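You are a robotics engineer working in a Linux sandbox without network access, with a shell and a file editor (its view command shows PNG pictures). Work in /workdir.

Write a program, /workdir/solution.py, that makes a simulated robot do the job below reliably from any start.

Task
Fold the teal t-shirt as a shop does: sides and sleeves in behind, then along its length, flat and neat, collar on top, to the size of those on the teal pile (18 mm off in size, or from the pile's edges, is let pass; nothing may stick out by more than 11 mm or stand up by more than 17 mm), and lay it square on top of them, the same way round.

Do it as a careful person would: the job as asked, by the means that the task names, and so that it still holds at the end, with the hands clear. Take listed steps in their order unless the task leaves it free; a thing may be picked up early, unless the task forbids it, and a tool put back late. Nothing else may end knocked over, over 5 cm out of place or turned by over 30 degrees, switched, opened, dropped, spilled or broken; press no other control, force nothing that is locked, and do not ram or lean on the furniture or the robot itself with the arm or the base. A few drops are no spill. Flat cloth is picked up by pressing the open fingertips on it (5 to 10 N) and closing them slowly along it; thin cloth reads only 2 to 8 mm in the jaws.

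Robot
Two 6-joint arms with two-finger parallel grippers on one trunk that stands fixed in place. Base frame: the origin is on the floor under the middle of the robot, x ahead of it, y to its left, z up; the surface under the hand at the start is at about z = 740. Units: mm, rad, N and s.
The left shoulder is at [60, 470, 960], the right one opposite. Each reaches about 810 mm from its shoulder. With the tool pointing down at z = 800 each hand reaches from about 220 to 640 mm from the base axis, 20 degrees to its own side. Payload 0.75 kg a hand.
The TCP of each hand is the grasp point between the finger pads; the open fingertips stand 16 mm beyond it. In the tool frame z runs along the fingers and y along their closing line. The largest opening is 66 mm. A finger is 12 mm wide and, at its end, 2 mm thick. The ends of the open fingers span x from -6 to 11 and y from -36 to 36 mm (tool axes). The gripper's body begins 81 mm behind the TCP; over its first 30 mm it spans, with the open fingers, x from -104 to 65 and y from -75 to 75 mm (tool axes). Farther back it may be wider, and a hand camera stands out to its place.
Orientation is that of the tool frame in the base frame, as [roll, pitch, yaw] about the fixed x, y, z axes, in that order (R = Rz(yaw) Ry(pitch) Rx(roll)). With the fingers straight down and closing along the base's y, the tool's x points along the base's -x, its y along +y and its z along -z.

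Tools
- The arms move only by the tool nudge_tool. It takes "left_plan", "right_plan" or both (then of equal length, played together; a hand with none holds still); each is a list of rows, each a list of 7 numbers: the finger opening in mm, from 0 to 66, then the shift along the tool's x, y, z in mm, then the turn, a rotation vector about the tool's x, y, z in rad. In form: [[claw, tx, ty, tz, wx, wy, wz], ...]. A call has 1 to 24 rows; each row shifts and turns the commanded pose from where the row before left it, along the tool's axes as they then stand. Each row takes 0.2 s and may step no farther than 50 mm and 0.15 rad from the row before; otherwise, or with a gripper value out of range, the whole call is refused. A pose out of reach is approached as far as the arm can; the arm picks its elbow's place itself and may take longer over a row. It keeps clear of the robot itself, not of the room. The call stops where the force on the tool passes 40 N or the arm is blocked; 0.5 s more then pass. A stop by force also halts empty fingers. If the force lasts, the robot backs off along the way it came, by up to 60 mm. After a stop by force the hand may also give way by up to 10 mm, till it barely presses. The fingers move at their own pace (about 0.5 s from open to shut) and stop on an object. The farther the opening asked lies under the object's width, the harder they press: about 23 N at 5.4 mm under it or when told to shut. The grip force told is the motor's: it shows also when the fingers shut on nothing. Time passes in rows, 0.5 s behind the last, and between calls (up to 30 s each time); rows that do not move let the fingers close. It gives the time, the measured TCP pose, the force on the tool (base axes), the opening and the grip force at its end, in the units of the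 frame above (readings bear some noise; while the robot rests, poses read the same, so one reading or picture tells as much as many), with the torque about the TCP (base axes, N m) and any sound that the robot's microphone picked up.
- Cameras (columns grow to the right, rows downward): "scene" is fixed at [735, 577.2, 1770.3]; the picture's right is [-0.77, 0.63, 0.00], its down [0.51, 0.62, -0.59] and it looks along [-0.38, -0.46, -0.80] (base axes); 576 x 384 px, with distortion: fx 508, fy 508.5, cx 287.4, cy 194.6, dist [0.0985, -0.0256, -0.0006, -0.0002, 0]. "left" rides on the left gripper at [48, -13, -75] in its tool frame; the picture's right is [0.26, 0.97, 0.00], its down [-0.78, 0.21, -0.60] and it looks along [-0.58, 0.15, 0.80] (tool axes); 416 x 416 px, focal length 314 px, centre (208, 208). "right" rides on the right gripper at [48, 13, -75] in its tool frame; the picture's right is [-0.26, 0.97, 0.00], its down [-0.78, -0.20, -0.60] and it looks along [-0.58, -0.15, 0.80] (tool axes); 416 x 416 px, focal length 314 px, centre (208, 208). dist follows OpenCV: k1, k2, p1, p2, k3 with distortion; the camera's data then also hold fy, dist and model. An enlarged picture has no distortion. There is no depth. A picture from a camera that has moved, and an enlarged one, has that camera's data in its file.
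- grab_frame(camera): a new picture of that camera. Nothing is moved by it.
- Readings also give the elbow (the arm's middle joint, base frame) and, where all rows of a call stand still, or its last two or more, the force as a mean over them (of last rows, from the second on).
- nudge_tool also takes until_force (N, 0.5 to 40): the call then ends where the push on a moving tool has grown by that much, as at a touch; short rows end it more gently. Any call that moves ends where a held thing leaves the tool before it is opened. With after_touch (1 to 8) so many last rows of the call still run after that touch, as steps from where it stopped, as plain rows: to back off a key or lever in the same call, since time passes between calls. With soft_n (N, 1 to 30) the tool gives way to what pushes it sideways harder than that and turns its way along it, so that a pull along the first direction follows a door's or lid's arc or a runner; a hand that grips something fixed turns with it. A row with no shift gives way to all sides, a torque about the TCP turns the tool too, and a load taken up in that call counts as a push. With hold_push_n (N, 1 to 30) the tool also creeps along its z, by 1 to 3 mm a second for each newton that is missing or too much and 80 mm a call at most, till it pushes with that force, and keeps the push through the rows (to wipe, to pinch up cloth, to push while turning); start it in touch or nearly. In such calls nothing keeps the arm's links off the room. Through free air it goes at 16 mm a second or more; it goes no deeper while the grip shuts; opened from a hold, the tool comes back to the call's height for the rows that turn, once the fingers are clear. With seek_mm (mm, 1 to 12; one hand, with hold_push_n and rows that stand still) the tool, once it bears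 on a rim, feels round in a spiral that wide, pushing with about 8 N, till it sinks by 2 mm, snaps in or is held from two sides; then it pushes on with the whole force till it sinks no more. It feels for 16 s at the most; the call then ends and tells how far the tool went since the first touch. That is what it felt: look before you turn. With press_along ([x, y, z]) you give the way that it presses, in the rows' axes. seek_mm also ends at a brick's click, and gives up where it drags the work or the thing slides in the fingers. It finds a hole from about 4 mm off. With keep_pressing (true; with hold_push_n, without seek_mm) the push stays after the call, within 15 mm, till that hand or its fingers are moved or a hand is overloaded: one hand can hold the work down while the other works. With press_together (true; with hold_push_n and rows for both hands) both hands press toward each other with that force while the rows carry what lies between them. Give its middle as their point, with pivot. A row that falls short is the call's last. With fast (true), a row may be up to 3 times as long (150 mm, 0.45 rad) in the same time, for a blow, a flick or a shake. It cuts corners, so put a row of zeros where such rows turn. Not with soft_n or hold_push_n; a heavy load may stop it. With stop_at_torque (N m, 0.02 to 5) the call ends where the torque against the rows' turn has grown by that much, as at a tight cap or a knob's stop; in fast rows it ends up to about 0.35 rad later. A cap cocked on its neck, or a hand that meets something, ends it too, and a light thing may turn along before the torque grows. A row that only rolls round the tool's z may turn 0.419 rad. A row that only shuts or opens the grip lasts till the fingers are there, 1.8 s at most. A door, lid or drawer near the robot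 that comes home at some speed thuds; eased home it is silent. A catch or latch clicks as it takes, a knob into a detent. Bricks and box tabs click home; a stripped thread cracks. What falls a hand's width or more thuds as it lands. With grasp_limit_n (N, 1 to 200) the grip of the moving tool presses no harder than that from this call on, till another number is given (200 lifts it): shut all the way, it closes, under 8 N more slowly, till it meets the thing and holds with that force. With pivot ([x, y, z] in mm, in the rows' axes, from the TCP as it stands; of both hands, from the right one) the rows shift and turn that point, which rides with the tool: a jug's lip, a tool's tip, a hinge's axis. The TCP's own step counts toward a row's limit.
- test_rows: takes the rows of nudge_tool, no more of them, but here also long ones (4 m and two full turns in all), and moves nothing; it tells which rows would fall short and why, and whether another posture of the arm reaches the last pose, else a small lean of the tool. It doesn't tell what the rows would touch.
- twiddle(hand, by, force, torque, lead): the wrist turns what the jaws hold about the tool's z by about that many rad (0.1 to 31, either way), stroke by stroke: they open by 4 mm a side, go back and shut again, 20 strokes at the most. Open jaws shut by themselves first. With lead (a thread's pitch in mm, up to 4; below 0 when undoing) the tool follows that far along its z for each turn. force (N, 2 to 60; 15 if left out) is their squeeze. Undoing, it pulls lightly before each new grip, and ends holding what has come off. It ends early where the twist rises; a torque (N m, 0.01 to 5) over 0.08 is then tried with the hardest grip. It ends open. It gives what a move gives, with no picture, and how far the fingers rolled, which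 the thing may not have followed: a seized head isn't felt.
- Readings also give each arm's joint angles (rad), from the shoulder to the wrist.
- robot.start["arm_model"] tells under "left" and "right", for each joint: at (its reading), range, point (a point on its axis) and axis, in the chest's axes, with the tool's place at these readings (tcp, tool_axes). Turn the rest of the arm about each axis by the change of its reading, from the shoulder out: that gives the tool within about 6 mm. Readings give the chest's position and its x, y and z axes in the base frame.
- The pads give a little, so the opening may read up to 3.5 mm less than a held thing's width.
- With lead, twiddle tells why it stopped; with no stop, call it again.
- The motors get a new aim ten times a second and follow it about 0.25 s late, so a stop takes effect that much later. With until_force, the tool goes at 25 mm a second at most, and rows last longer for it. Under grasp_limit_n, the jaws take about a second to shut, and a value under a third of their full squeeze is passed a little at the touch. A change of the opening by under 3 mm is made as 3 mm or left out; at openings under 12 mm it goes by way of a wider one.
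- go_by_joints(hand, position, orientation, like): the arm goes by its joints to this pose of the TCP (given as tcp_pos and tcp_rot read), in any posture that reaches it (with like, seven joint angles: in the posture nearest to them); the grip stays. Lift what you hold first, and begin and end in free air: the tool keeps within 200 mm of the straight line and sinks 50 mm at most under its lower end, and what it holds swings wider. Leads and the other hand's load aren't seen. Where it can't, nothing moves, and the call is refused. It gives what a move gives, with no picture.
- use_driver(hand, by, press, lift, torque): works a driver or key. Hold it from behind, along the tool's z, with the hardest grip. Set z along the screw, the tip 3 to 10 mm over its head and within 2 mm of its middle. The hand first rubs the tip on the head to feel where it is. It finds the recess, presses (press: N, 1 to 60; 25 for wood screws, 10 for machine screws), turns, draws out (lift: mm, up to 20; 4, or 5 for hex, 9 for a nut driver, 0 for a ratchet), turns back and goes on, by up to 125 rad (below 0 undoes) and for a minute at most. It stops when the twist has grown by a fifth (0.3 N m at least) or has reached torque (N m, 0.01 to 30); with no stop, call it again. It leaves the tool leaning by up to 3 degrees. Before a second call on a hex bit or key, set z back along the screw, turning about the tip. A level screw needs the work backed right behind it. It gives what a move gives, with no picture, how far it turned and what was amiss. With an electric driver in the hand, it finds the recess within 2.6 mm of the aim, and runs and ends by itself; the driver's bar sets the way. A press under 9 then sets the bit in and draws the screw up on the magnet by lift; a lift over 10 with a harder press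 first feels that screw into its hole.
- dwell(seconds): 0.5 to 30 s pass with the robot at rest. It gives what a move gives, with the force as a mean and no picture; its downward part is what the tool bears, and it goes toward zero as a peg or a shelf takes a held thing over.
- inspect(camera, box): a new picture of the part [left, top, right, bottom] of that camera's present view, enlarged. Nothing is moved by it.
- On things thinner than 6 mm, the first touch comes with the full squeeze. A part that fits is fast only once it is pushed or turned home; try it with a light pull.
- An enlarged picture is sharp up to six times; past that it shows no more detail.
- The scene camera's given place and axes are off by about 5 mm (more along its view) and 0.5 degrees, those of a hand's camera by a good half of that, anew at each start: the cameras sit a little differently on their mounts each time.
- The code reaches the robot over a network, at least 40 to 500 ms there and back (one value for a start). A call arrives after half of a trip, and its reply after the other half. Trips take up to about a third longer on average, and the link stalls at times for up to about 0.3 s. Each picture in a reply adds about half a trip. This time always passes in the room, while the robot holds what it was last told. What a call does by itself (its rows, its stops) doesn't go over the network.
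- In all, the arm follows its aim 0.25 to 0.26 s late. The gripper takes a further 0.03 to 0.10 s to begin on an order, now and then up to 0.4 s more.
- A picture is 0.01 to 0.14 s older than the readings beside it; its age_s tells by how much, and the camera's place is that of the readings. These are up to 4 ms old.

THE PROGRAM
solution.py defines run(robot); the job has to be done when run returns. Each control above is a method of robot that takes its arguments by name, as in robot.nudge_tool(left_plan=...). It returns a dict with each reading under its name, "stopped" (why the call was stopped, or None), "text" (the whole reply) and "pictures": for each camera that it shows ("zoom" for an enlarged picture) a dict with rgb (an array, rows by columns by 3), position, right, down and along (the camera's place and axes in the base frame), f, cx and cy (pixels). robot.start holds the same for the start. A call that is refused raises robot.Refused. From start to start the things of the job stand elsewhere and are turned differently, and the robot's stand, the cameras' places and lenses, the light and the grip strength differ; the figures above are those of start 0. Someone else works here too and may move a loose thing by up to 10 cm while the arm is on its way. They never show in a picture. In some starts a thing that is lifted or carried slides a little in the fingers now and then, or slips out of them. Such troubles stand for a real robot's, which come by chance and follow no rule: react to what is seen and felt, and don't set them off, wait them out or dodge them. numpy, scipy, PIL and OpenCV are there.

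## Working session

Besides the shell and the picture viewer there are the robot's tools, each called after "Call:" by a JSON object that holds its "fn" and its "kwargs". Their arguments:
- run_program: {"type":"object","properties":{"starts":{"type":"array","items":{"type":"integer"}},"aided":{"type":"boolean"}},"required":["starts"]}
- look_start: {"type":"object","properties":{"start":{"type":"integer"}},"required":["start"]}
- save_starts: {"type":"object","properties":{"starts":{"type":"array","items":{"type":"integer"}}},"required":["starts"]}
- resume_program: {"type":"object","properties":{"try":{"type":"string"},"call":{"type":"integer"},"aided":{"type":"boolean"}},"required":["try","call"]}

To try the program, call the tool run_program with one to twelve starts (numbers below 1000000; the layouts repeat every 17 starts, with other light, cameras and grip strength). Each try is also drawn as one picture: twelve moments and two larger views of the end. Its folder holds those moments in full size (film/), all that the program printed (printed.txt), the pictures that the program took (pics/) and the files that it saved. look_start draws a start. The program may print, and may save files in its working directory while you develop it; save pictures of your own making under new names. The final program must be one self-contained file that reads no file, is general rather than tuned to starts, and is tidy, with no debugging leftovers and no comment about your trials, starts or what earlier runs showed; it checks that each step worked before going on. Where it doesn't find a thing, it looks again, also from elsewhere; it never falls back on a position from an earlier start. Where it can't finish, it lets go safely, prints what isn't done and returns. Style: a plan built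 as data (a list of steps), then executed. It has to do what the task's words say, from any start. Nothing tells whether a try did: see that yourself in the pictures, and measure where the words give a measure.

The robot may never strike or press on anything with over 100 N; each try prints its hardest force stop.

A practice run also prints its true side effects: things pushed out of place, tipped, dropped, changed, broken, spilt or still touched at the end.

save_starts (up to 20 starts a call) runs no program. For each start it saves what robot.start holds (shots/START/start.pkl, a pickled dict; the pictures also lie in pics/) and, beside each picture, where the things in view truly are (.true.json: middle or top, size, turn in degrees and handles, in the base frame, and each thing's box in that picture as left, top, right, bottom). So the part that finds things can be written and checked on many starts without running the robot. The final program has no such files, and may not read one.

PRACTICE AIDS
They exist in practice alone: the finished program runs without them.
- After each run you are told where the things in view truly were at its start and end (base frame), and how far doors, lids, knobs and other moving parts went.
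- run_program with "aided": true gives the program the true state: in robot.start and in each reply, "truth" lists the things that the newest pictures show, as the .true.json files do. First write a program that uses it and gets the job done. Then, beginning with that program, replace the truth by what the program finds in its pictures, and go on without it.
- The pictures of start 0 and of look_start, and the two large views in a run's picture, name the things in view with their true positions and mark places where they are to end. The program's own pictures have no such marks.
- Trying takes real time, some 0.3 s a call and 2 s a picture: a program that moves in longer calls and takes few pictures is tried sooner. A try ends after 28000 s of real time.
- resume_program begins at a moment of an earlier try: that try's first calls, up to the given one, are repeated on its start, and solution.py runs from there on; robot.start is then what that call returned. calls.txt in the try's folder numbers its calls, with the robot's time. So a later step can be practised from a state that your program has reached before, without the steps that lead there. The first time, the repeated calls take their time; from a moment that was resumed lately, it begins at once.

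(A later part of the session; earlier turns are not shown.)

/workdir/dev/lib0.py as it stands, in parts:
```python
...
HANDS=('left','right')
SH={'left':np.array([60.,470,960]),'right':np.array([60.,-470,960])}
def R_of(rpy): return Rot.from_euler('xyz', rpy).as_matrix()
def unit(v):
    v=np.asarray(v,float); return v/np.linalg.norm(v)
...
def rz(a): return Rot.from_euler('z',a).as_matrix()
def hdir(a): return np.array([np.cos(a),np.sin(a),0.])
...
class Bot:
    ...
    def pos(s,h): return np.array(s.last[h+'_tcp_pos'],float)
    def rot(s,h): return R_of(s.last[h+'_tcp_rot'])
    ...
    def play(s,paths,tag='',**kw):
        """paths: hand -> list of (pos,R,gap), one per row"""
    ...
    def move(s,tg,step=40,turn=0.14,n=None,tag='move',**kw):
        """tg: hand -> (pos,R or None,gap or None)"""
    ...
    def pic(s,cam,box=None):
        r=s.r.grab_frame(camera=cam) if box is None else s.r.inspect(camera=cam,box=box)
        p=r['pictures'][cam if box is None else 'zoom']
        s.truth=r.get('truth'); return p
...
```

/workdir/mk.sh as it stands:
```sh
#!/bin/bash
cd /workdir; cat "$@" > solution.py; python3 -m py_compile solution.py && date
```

View /workdir/pics/v.png

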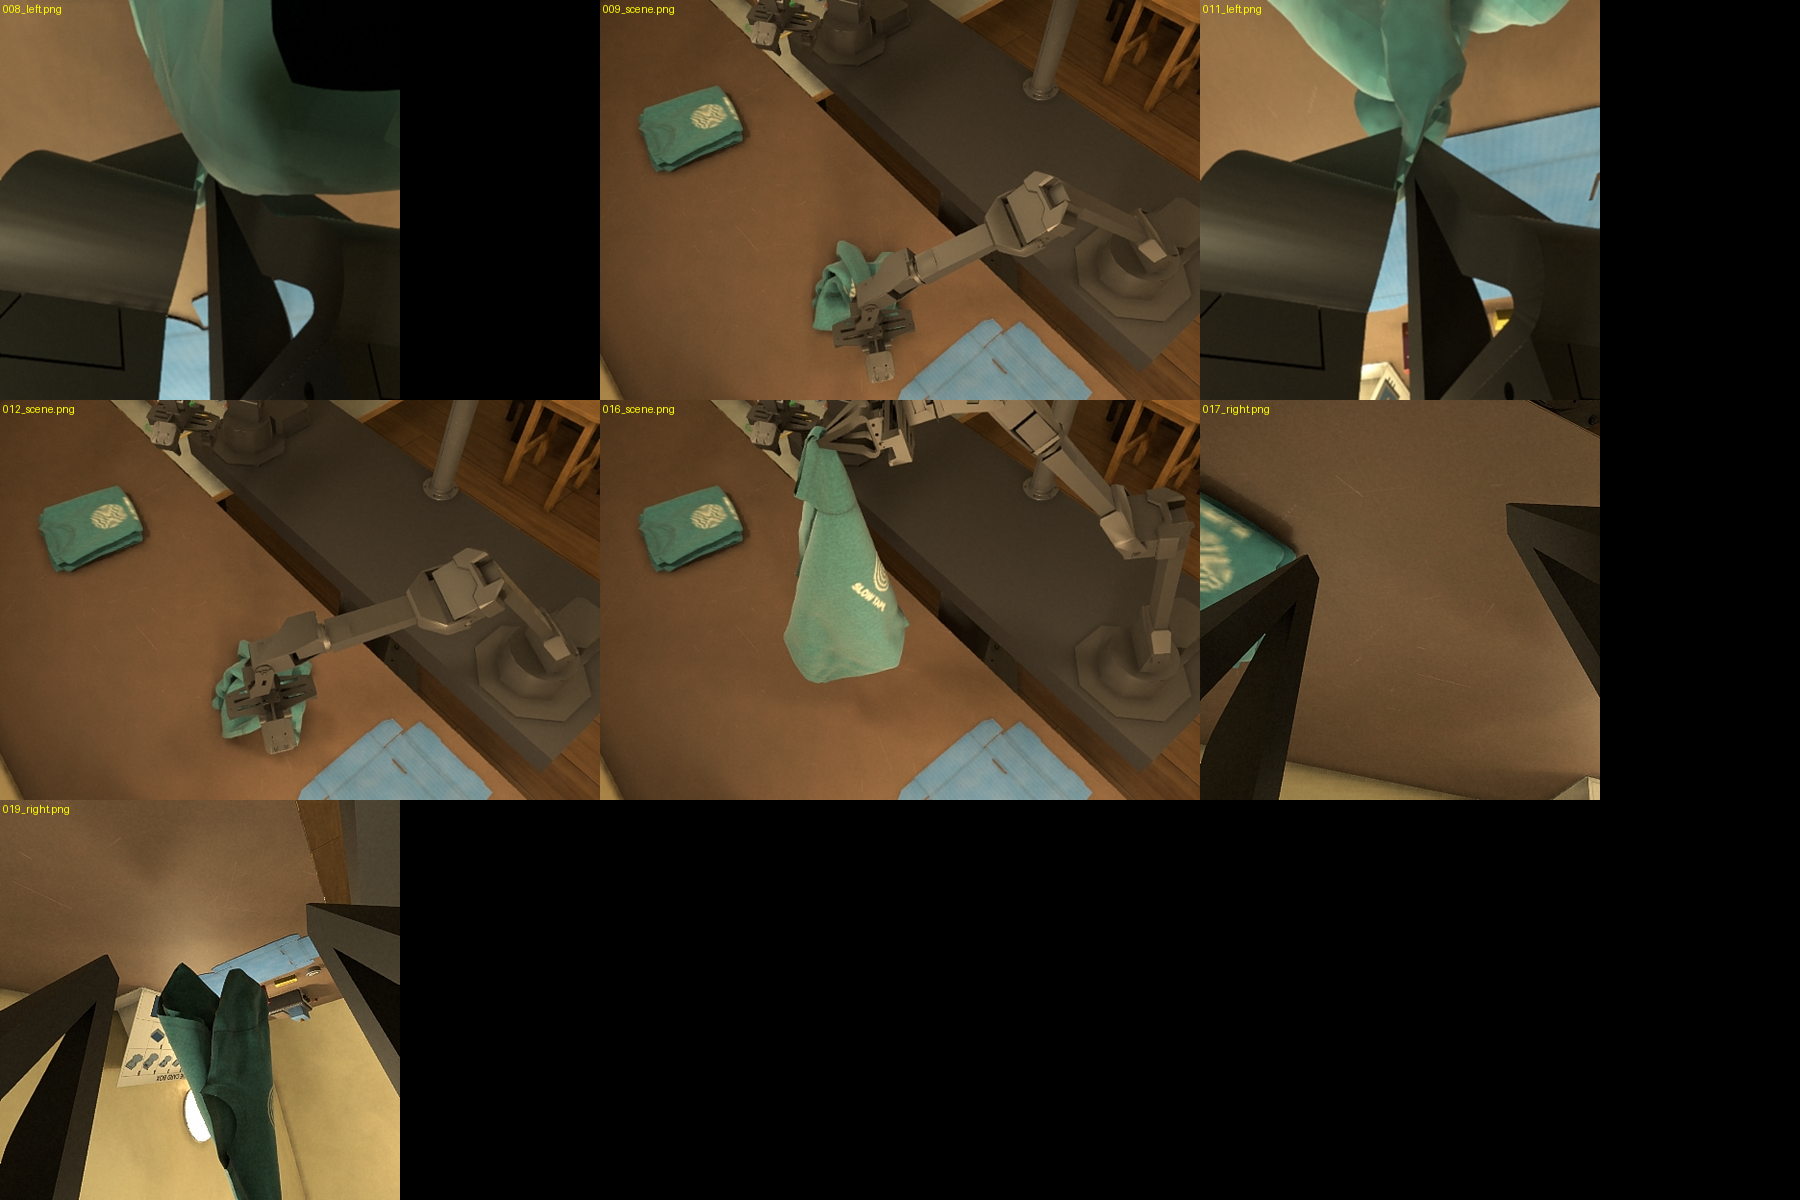

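```bash
cd /workdir; cat > dev/vis.py <<'EOF'
import numpy as np, cv2, json, pickle
from PIL import Image
def load(f):
    p=json.load(open(f.replace('.png','.json'))); p={k:(np.array(v,float) if isinstance(v,list) else v) for k,v in p.items()}
    p['rgb']=np.array(Image.open(f).convert('RGB')); return p
def project(p,X):
    d=X-p['position']; z=d@p['along']; x=d@p['right']/z; y=d@p['down']/z
    if 'dist' in p:
        k1,k2,p1,p2,k3=p['dist']; r2=x*x+y*y; s=1+k1*r2+k2*r2**2+k3*r2**3
        bad=r2>1.2
        x,y=x*s+2*p1*x*y+p2*(r2+2*x*x), y*s+p1*(r2+2*y*y)+2*p2*x*y
        z=np.where(bad,-1,z)
    u=p['f']*x+p['cx']; v=p.get('fy',p['f'])*y+p['cy']
    return np.where(z>1,u,-99),np.where(z>1,v,-99)
def top(p,x0=0,x1=1000,y0=-800,y1=700,s=2.,z=740,grid=True):
    """rows: x from far to near; columns: y from left to right"""
    X,Y=np.meshgrid(np.arange(x1,x0,-s),np.arange(y1,y0,-s),indexing='ij')
    u,v=project(p,np.dstack([X,Y,np.full_like(X,z)]).astype(float))
    im=cv2.remap(p['rgb'],u.astype('f4')-.5,v.astype('f4')-.5,cv2.INTER_LINEAR)
    if grid:
        for x in range(int(np.ceil(x0/100))*100,x1,100):
            for y in range(int(np.ceil(y0/100))*100,y1,100):
                cv2.circle(im,(int((y1-y)/s),int((x1-x)/s)),1 if y else 2,(255,255,0),-1)
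            cv2.putText(im,str(x),(2,int((x1-x)/s)),0,0.35,(255,255,0))
        for y in range(int(np.ceil(y0/100))*100,y1,100): cv2.putText(im,str(y),(int((y1-y)/s)-10,10),0,0.35,(255,255,0))
    return im
EOF
python3 - <<'EOF'
import sys; sys.path.insert(0,'/workdir/dev')
from vis import *
ims=[top(load(f'/workdir/shots/{i}/pics/000_scene.png'),s=2.6,x0=-50,x1=1050) for i in [0,1,2,4,6,7,11,14,15]]
Image.fromarray(np.vstack([np.hstack(ims[i:i+3]) for i in (0,3,6)])).save('/workdir/pics/v.png')
EOF
```

```text
(no output)
```

View /workdir/pics/v.png

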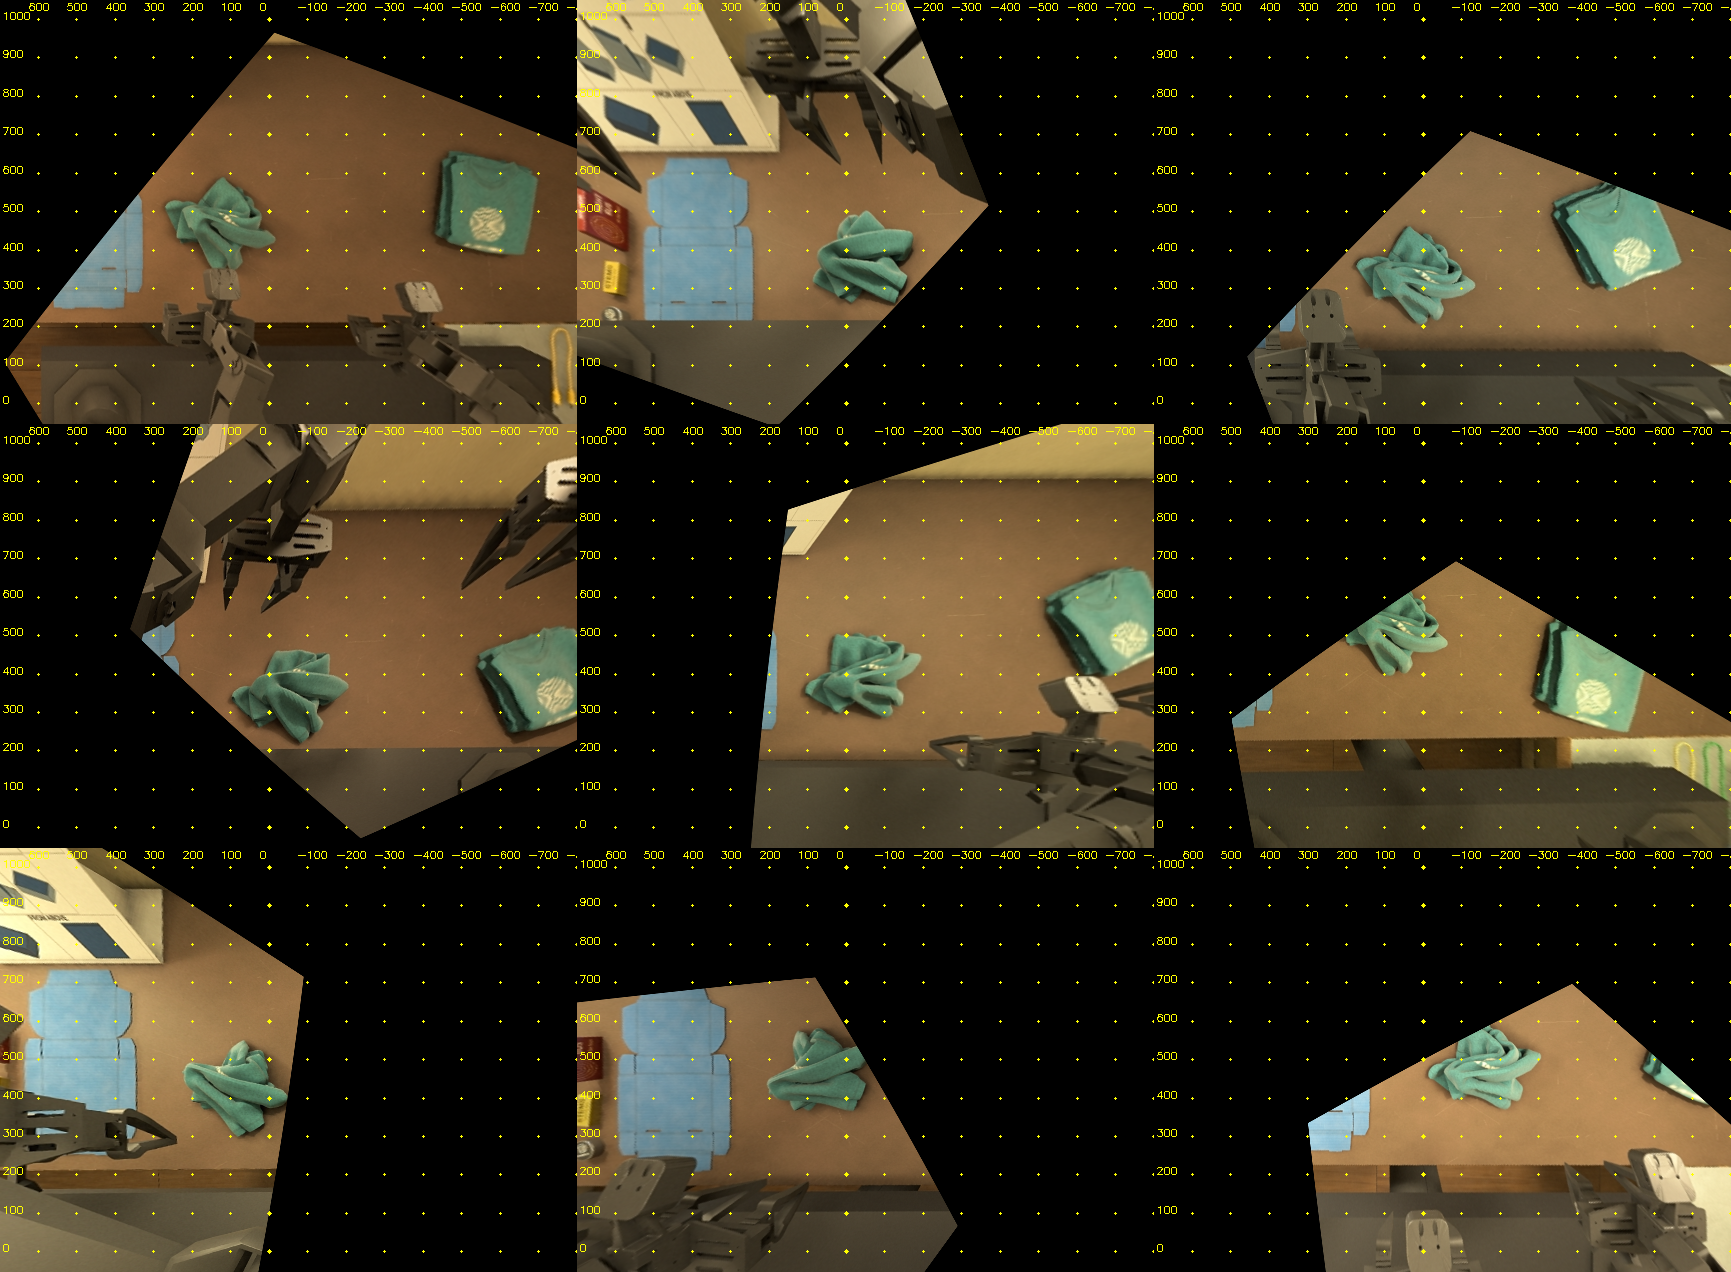

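```bash
cd /workdir; cat > dev/kin.py <<'EOF'
L1,L2,L3,BEND=305.85,300.,199.7,0.196
LIM=np.array([[-3.054,3.054],[-1.815,1.2217],[0.035,3.106],[-3.054,3.054],[-1.8326,2.199],[-3.054,3.054]])
CAM={'left':(np.array([48.,-13,-75]),np.array([[0.26,0.97,0],[-0.78,0.21,-0.60],[-0.58,0.15,0.80]])),
     'right':(np.array([48.,13,-75]),np.array([[-0.26,0.97,0],[-0.78,-0.20,-0.60],[-0.58,-0.15,0.80]]))}
def ik(h,p,R):
    """az, shoulder, elbow, forearm roll, wrist pitch, tool roll (own signs); None if out of reach"""
    w=np.asarray(p,float)-R[:,2]*L3-SH[h]; a=np.arctan2(w[1],w[0]); r=np.hypot(w[0],w[1]); d=np.linalg.norm(w)
    if d>L1+L2-0.5 or d<60: return None
    el=np.arctan2(w[2],r); u=el+np.arccos((L1*L1+d*d-L2*L2)/(2*L1*d)); f=el-np.arccos((L2*L2+d*d-L1*L1)/(2*L2*d))
    q2=np.pi/2-u-BEND; q3=-f-q2+np.pi/2
    F=rz(a)@Rot.from_euler('y',-f).as_matrix()
    M=F.T@R@np.array([[0,0,-1.],[0,1,0],[1,0,0]])@np.diag([1.,1,1])
    q4,q5,q6=Rot.from_matrix(M).as_euler('XYX')
    return np.array([a,q2,q3,q4,q5,q6])
def margin(h,p,R):
    q=ik(h,p,R)
    return -1 if q is None else float(np.min(np.minimum(q-LIM[:,0],LIM[:,1]-q)))
def look_pose(h,eye,target,down_dir):
    al=unit(np.array(target,float)-eye); dn=np.array(down_dir,float); dn=unit(dn-al*(dn@al)); C=np.column_stack([np.cross(dn,al),dn,al])
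    U,_,V=np.linalg.svd(CAM[h][1].T); R=C@(U@V).T
    return np.array(eye,float)-R@CAM[h][0],R
EOF
cat dev/lib0.py dev/kin.py > dev/lib.py; python3 - <<'EOF'
import sys; sys.path.insert(0,'/workdir/dev')
from lib import *
s=pickle.load(open('/workdir/shots/0/start.pkl','rb'))
for h in HANDS: print(ik(h,s[h+'_tcp_pos'],R_of(s[h+'_tcp_rot'])).round(3), s[h+'_joint angles'])
print(ik('left',[442.2, 168.1, 998.1],R_of([-3.121, -0.464, -3.138])).round(3),[0.562, 0.846, 0.0, 0.517, 0.314, 2.147, 0.693])
print(ik('right',[377.4, -418.6, 1050.0],R_of([3.122, -0.499, -3.136])).round(3),[0.115, 0.195, 0.0, 1.435, 0.08, 2.007, 0.131])
for h in HANDS:
    p=s['pictures'][h]; R=R_of(s[h+'_tcp_rot']); print(R.T@(p['position']-s[h+'_tcp_pos']), (np.array([p['right'],p['down'],p['along']])@R).round(4))
np.set_printoptions(precision=2,suppress=True,linewidth=200)
for eye,t in [([330,150,1200],[470,0,740]),([300,100,1250],[450,-50,740]),([350,150,1300],[470,0,740]),([400,100,1150],[450,50,740]),([450,100,1250],[450,50,740]),([500,0,1300],[450,0,740]),([450,50,1350],[450,0,740]),([300,250,1350],[450,0,740])]:
    for a in [-0.8,0,1.57,-2.4,1.9,2.4,-3.14]:
        p,R=look_pose('left',np.array(eye,float),t,hdir(a)); q=ik('left',p,R)
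        print(eye,t,a,p.round(0),R[:,2],q,round(margin('left',p,R),2))
EOF
```

```text
[-0.428  0.029  1.652  0.002  1.482 -0.426] [0.428, 0.028, 0.0, 1.653, 0.0, 1.482, 0.424]
[9.740e-01 6.050e-01 9.050e-01 1.000e-03 1.654e+00 9.650e-01] [0.974, 0.604, 0.0, 0.906, 0.002, 1.655, 0.965]
[-0.563  0.846  0.515 -0.312  2.146 -0.693] [0.562, 0.846, 0.0, 0.517, 0.314, 2.147, 0.693]
[0.116 0.194 1.435 0.08  2.006 0.131] [0.115, 0.195, 0.0, 1.435, 0.08, 2.007, 0.131]
[ 48.67613958 -12.6003796  -73.22597811] [[ 0.2544  0.9671  0.0023]
 [-0.7765  0.2057 -0.5956]
 [-0.5765  0.1498  0.8032]]
[ 47.93043674  12.58997621 -74.76935022] [[-0.2569  0.9664  0.0026]
 [-0.7762 -0.2047 -0.5964]
 [-0.5758 -0.1552  0.8028]]
[330, 150, 1200] [470, 0, 740] -0.8 [ 352.  127. 1116.] [-0.16  0.15 -0.98] None -1
[330, 150, 1200] [470, 0, 740] 0 [ 350.  123. 1117.] [-0.35 -0.29 -0.89] [-0.68  0.41  0.88 -0.49  1.91 -0.51] 0.29
[330, 150, 1200] [470, 0, 740] 1.57 [ 354.  118. 1119.] [ 0.17 -0.81 -0.56] [-0.63 -0.12  1.8  -0.85  0.83 -1.4 ] 1.31
[330, 150, 1200] [470, 0, 740] -2.4 [ 359.  126. 1118.] [ 0.66  0.16 -0.73] [-1.16  0.18  1.33  0.74  1.5   1.36] 0.7
[330, 150, 1200] [470, 0, 740] 1.9 [ 356.  119. 1120.] [ 0.36 -0.78 -0.51] [-0.72 -0.19  1.91 -0.72  0.55 -1.81] 1.2
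[330, 150, 1200] [470, 0, 740] 2.4 [ 358.  120. 1120.] [ 0.63 -0.6  -0.49] [-0.93 -0.23  1.96  0.39  0.38  2.92] 0.14
[330, 150, 1200] [470, 0, 740] -3.14 [ 360.  123. 1119.] [ 0.8  -0.19 -0.57] [-1.14 -0.06  1.73  0.89  0.98  1.77] 1.22
[300, 100, 1250] [450, -50, 740] -0.8 [ 321.   79. 1165.] [-0.16  0.18 -0.97] None -1
[300, 100, 1250] [450, -50, 740] 0 [ 320.   76. 1166.] [-0.36 -0.26 -0.9 ] None -1
[300, 100, 1250] [450, -50, 740] 1.57 [ 324.   71. 1168.] [ 0.17 -0.79 -0.59] [-0.81 -0.09  1.59 -0.59  0.87 -1.77] 1.28
[300, 100, 1250] [450, -50, 740] -2.4 [ 328.   79. 1167.] [ 0.66  0.19 -0.73] [-1.26  0.38  0.87  0.77  1.79  1.48] 0.41
[300, 100, 1250] [450, -50, 740] 1.9 [ 325.   71. 1169.] [ 0.36 -0.76 -0.54] [-0.91 -0.15  1.69 -0.31  0.64 -2.29] 0.76
[300, 100, 1250] [450, -50, 740] 2.4 [ 328.   72. 1169.] [ 0.63 -0.59 -0.51] [-1.1  -0.15  1.7   0.51  0.64  2.78] 0.27
[300, 100, 1250] [450, -50, 740] -3.14 [ 329.   76. 1168.] [ 0.79 -0.17 -0.58] [-1.27  0.06  1.41  0.85  1.22  1.87] 0.98
[350, 150, 1300] [470, 0, 740] -0.8 [ 365.  131. 1213.] [-0.23  0.2  -0.95] None -1
[350, 150, 1300] [470, 0, 740] 0 [ 363.  127. 1214.] [-0.42 -0.23 -0.88] None -1
[350, 150, 1300] [470, 0, 740] 1.57 [ 368.  122. 1216.] [ 0.13 -0.78 -0.61] [-0.6  -0.03  1.34 -0.67  1.19 -1.76] 1.01
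[350, 150, 1300] [470, 0, 740] -2.4 [ 372.  130. 1215.] [ 0.61  0.2  -0.77] [-1.1   0.37  0.67  0.72  1.88  1.76] 0.32
[350, 150, 1300] [470, 0, 740] 1.9 [ 369.  123. 1216.] [ 0.32 -0.75 -0.58] [-0.68 -0.12  1.47 -0.48  0.96 -2.15] 0.9
[350, 150, 1300] [470, 0, 740] 2.4 [ 371.  124. 1217.] [ 0.59 -0.58 -0.57] [-0.87 -0.17  1.52  0.1   0.82 -3.06] -0.01
[350, 150, 1300] [470, 0, 740] -3.14 [ 373.  127. 1216.] [ 0.75 -0.17 -0.64] [-1.08  0.01  1.28  0.65  1.26  2.19] 0.86
[400, 100, 1150] [450, 50, 740] -0.8 [ 408.   93. 1061.] [-0.31  0.33 -0.89] None -1
[400, 100, 1150] [450, 50, 740] 0 [ 406.   89. 1061.] [-0.5  -0.1  -0.86] None -1
[400, 100, 1150] [450, 50, 740] 1.57 [ 410.   84. 1062.] [ 0.08 -0.69 -0.72] [-0.64  0.2   1.49 -0.65  0.97 -1.65] 1.02
[400, 100, 1150] [450, 50, 740] -2.4 [ 415.   92. 1062.] [ 0.54  0.31 -0.79] [-1.06  0.54  0.92  0.67  1.66  1.61] 0.54
[400, 100, 1150] [450, 50, 740] 1.9 [ 412.   84. 1062.] [ 0.28 -0.66 -0.7 ] [-0.71  0.12  1.62 -0.5   0.73 -2.06] 1.0
[400, 100, 1150] [450, 50, 740] 2.4 [ 414.   86. 1062.] [ 0.53 -0.5  -0.69] [-0.85  0.08  1.67  0.14  0.58 -3.08] -0.02
[400, 100, 1150] [450, 50, 740] -3.14 [ 416.   89. 1062.] [ 0.69 -0.09 -0.72] [-1.03  0.23  1.46  0.69  1.04  2.09] 0.96
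[450, 100, 1250] [450, 50, 740] -0.8 [ 447.   95. 1160.] [-0.42  0.35 -0.84] None -1
[450, 100, 1250] [450, 50, 740] 0 [ 445.   92. 1161.] [-0.6  -0.08 -0.8 ] None -1
[450, 100, 1250] [450, 50, 740] 1.57 [ 450.   86. 1161.] [-0.   -0.67 -0.74] [-0.57  0.44  0.79 -0.61  1.48 -1.96] 0.72
[450, 100, 1250] [450, 50, 740] -2.4 [ 454.   94. 1160.] [ 0.44  0.32 -0.84] None -1
[450, 100, 1250] [450, 50, 740] 1.9 [ 451.   86. 1161.] [ 0.19 -0.64 -0.74] [-0.63  0.3   0.99 -0.44  1.25 -2.27] 0.79
[450, 100, 1250] [450, 50, 740] 2.4 [ 453.   88. 1161.] [ 0.44 -0.48 -0.76] [-0.75  0.24  1.08 -0.06  1.11 -2.91] 0.14
[450, 100, 1250] [450, 50, 740] -3.14 [ 455.   91. 1161.] [ 0.6  -0.08 -0.8 ] [-0.92  0.42  0.77  0.44  1.47  2.51] 0.54
[500, 0, 1300] [450, 0, 740] -0.8 [ 489.    4. 1211.] [-0.48  0.43 -0.76] None -1
[500, 0, 1300] [450, 0, 740] 0 [ 487.    0. 1211.] [-0.67  0.   -0.75] None -1
[500, 0, 1300] [450, 0, 740] 1.57 [ 492.   -5. 1211.] [-0.07 -0.6  -0.8 ] None -1
[500, 0, 1300] [450, 0, 740] -2.4 [ 496.    3. 1210.] [ 0.37  0.4  -0.84] None -1
[500, 0, 1300] [450, 0, 740] 1.9 [ 493.   -5. 1210.] [ 0.12 -0.57 -0.82] None -1
[500, 0, 1300] [450, 0, 740] 2.4 [ 495.   -4. 1210.] [ 0.37 -0.41 -0.84] None -1
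[500, 0, 1300] [450, 0, 740] -3.14 [ 497.   -0. 1210.] [ 0.52 -0.   -0.85] None -1
[450, 50, 1350] [450, 0, 740] -0.8 [ 447.   46. 1260.] [-0.42  0.36 -0.83] None -1
[450, 50, 1350] [450, 0, 740] 0 [ 445.   43. 1260.] [-0.6  -0.06 -0.8 ] None -1
[450, 50, 1350] [450, 0, 740] 1.57 [ 450.   38. 1261.] [-0.   -0.66 -0.75] None -1
[450, 50, 1350] [450, 0, 740] -2.4 [ 454.   46. 1260.] [ 0.44  0.33 -0.83] None -1
[450, 50, 1350] [450, 0, 740] 1.9 [ 451.   38. 1261.] [ 0.19 -0.63 -0.75] None -1
[450, 50, 1350] [450, 0, 740] 2.4 [ 453.   39. 1261.] [ 0.44 -0.47 -0.77] None -1
[450, 50, 1350] [450, 0, 740] -3.14 [ 455.   42. 1260.] [ 0.6  -0.07 -0.8 ] None -1
[300, 250, 1350] [450, 0, 740] -0.8 [ 317.  220. 1267.] [-0.22  0.08 -0.97] None -1
[300, 250, 1350] [450, 0, 740] 0 [ 315.  217. 1268.] [-0.41 -0.34 -0.85] None -1
[300, 250, 1350] [450, 0, 740] 1.57 [ 319.  212. 1271.] [ 0.12 -0.85 -0.51] [-0.36 -0.29  1.5  -0.88  1.37 -1.61] 0.83
[300, 250, 1350] [450, 0, 740] -2.4 [ 324.  220. 1269.] [ 0.63  0.09 -0.77] [-1.1  -0.04  1.05  0.67  1.81  1.71] 0.39
[300, 250, 1350] [450, 0, 740] 1.9 [ 321.  212. 1271.] [ 0.33 -0.82 -0.47] [-0.45 -0.41  1.61 -0.72  1.11 -1.99] 1.07
[300, 250, 1350] [450, 0, 740] 2.4 [ 323.  214. 1271.] [ 0.6  -0.64 -0.48] [-0.73 -0.48  1.66 -0.1   0.89 -2.93] 0.12
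[300, 250, 1350] [450, 0, 740] -3.14 [ 325.  217. 1270.] [ 0.76 -0.25 -0.6 ] [-1.06 -0.32  1.46  0.6   1.29  2.21] 0.85
```

```bash
cd /workdir; cat >> dev/kin.py <<'EOF'
def fk(h,q):
    e=hdir(q[0]); Z=np.array([0,0,1.]); f=q[1]+q[2]-np.pi/2
    w=SH[h]+L1*(np.sin(q[1]+BEND)*e+np.cos(q[1]+BEND)*Z)+L2*(np.cos(f)*e-np.sin(f)*Z)
    R=rz(q[0])@Rot.from_euler('y',f).as_matrix()@Rot.from_euler('XYX',q[3:]).as_matrix()@np.array([[0,0,1.],[0,1,0],[-1,0,0]])
    return w+R[:,2]*L3,R
def swing(b,tg,step=45,turn=0.14,tag='swing',**kw):
    Q={h:(ik(h,*b.cmd[h]),ik(h,t[0],t[1]),t[2] if len(t)>2 else b.gap[h]) for h,t in tg.items()}
    for n in range(1,100):
        paths={h:[(*fk(h,q0+(q1-q0)*k/n),b.gap[h]+(g-b.gap[h])*k/n) for k in range(n+1)] for h,(q0,q1,g) in Q.items()}
        if all(np.linalg.norm(a[0]-c[0])<step and Rot.from_matrix(a[1].T@c[1]).magnitude()<turn for pp in paths.values() for a,c in zip(pp,pp[1:])): break
    return b.play({h:pp[1:] for h,pp in paths.items()},tag,**kw)
EOF
cat > dev/e2.py <<'EOF'
def run(robot):
    b=Bot(robot); rec=[]
    views=[([330,330,1250],[480,200,740],1.57),([330,150,1250],[470,50,740],1.57),([350,150,1300],[470,0,740],-3.14),([300,250,1250],[450,200,740],-2.4),
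           ([330,300,1150],[480,250,740],0),([450,250,1050],[500,300,740],0.0),([450,330,1100],[500,400,740],1.3),([400,450,1250],[450,450,740],1.7),([300,450,1150],[450,450,740],0)]
    b.pic('scene')
    for i,(eye,t,a) in enumerate(views):
        tg={}
        for h,sg in (('left',1),('right',-1)):
            e=np.array(eye,float)*[1,sg,1]; tt=np.array(t,float)*[1,sg,1]
            p,R=look_pose(h,e,tt,hdir(a*sg))
            if margin(h,p,R)>0.03: tg[h]=(p,R)
        if not tg: print('skip',i); continue
        swing(b,tg); b.move({h:(None,) for h in tg},n=2)
        for h in tg:
            p=b.pic(h); rec.append((h,b.last[h+'_joint angles'],b.pos(h),b.rot(h),b.cmd[h],p,b.truth))
    pickle.dump(rec,open('rec.pkl','wb'))
EOF
cat dev/lib0.py dev/kin.py > dev/lib.py; python3 - <<'EOF'
import sys; sys.path.insert(0,'/workdir/dev')
from lib import *
p,R=look_pose('left',np.array([330,150,1200.]),[470,0,740],hdir(1.57)); q=ik('left',p,R); print(fk('left',q)[0]-p, abs(fk('left',q)[1]-R).max())
EOF
./mk.sh dev/lib.py dev/e2.py
```

```text
[ 1.70530257e-13 -7.10542736e-14 -2.27373675e-13] 1.1102230246251565e-15
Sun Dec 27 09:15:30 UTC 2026
```

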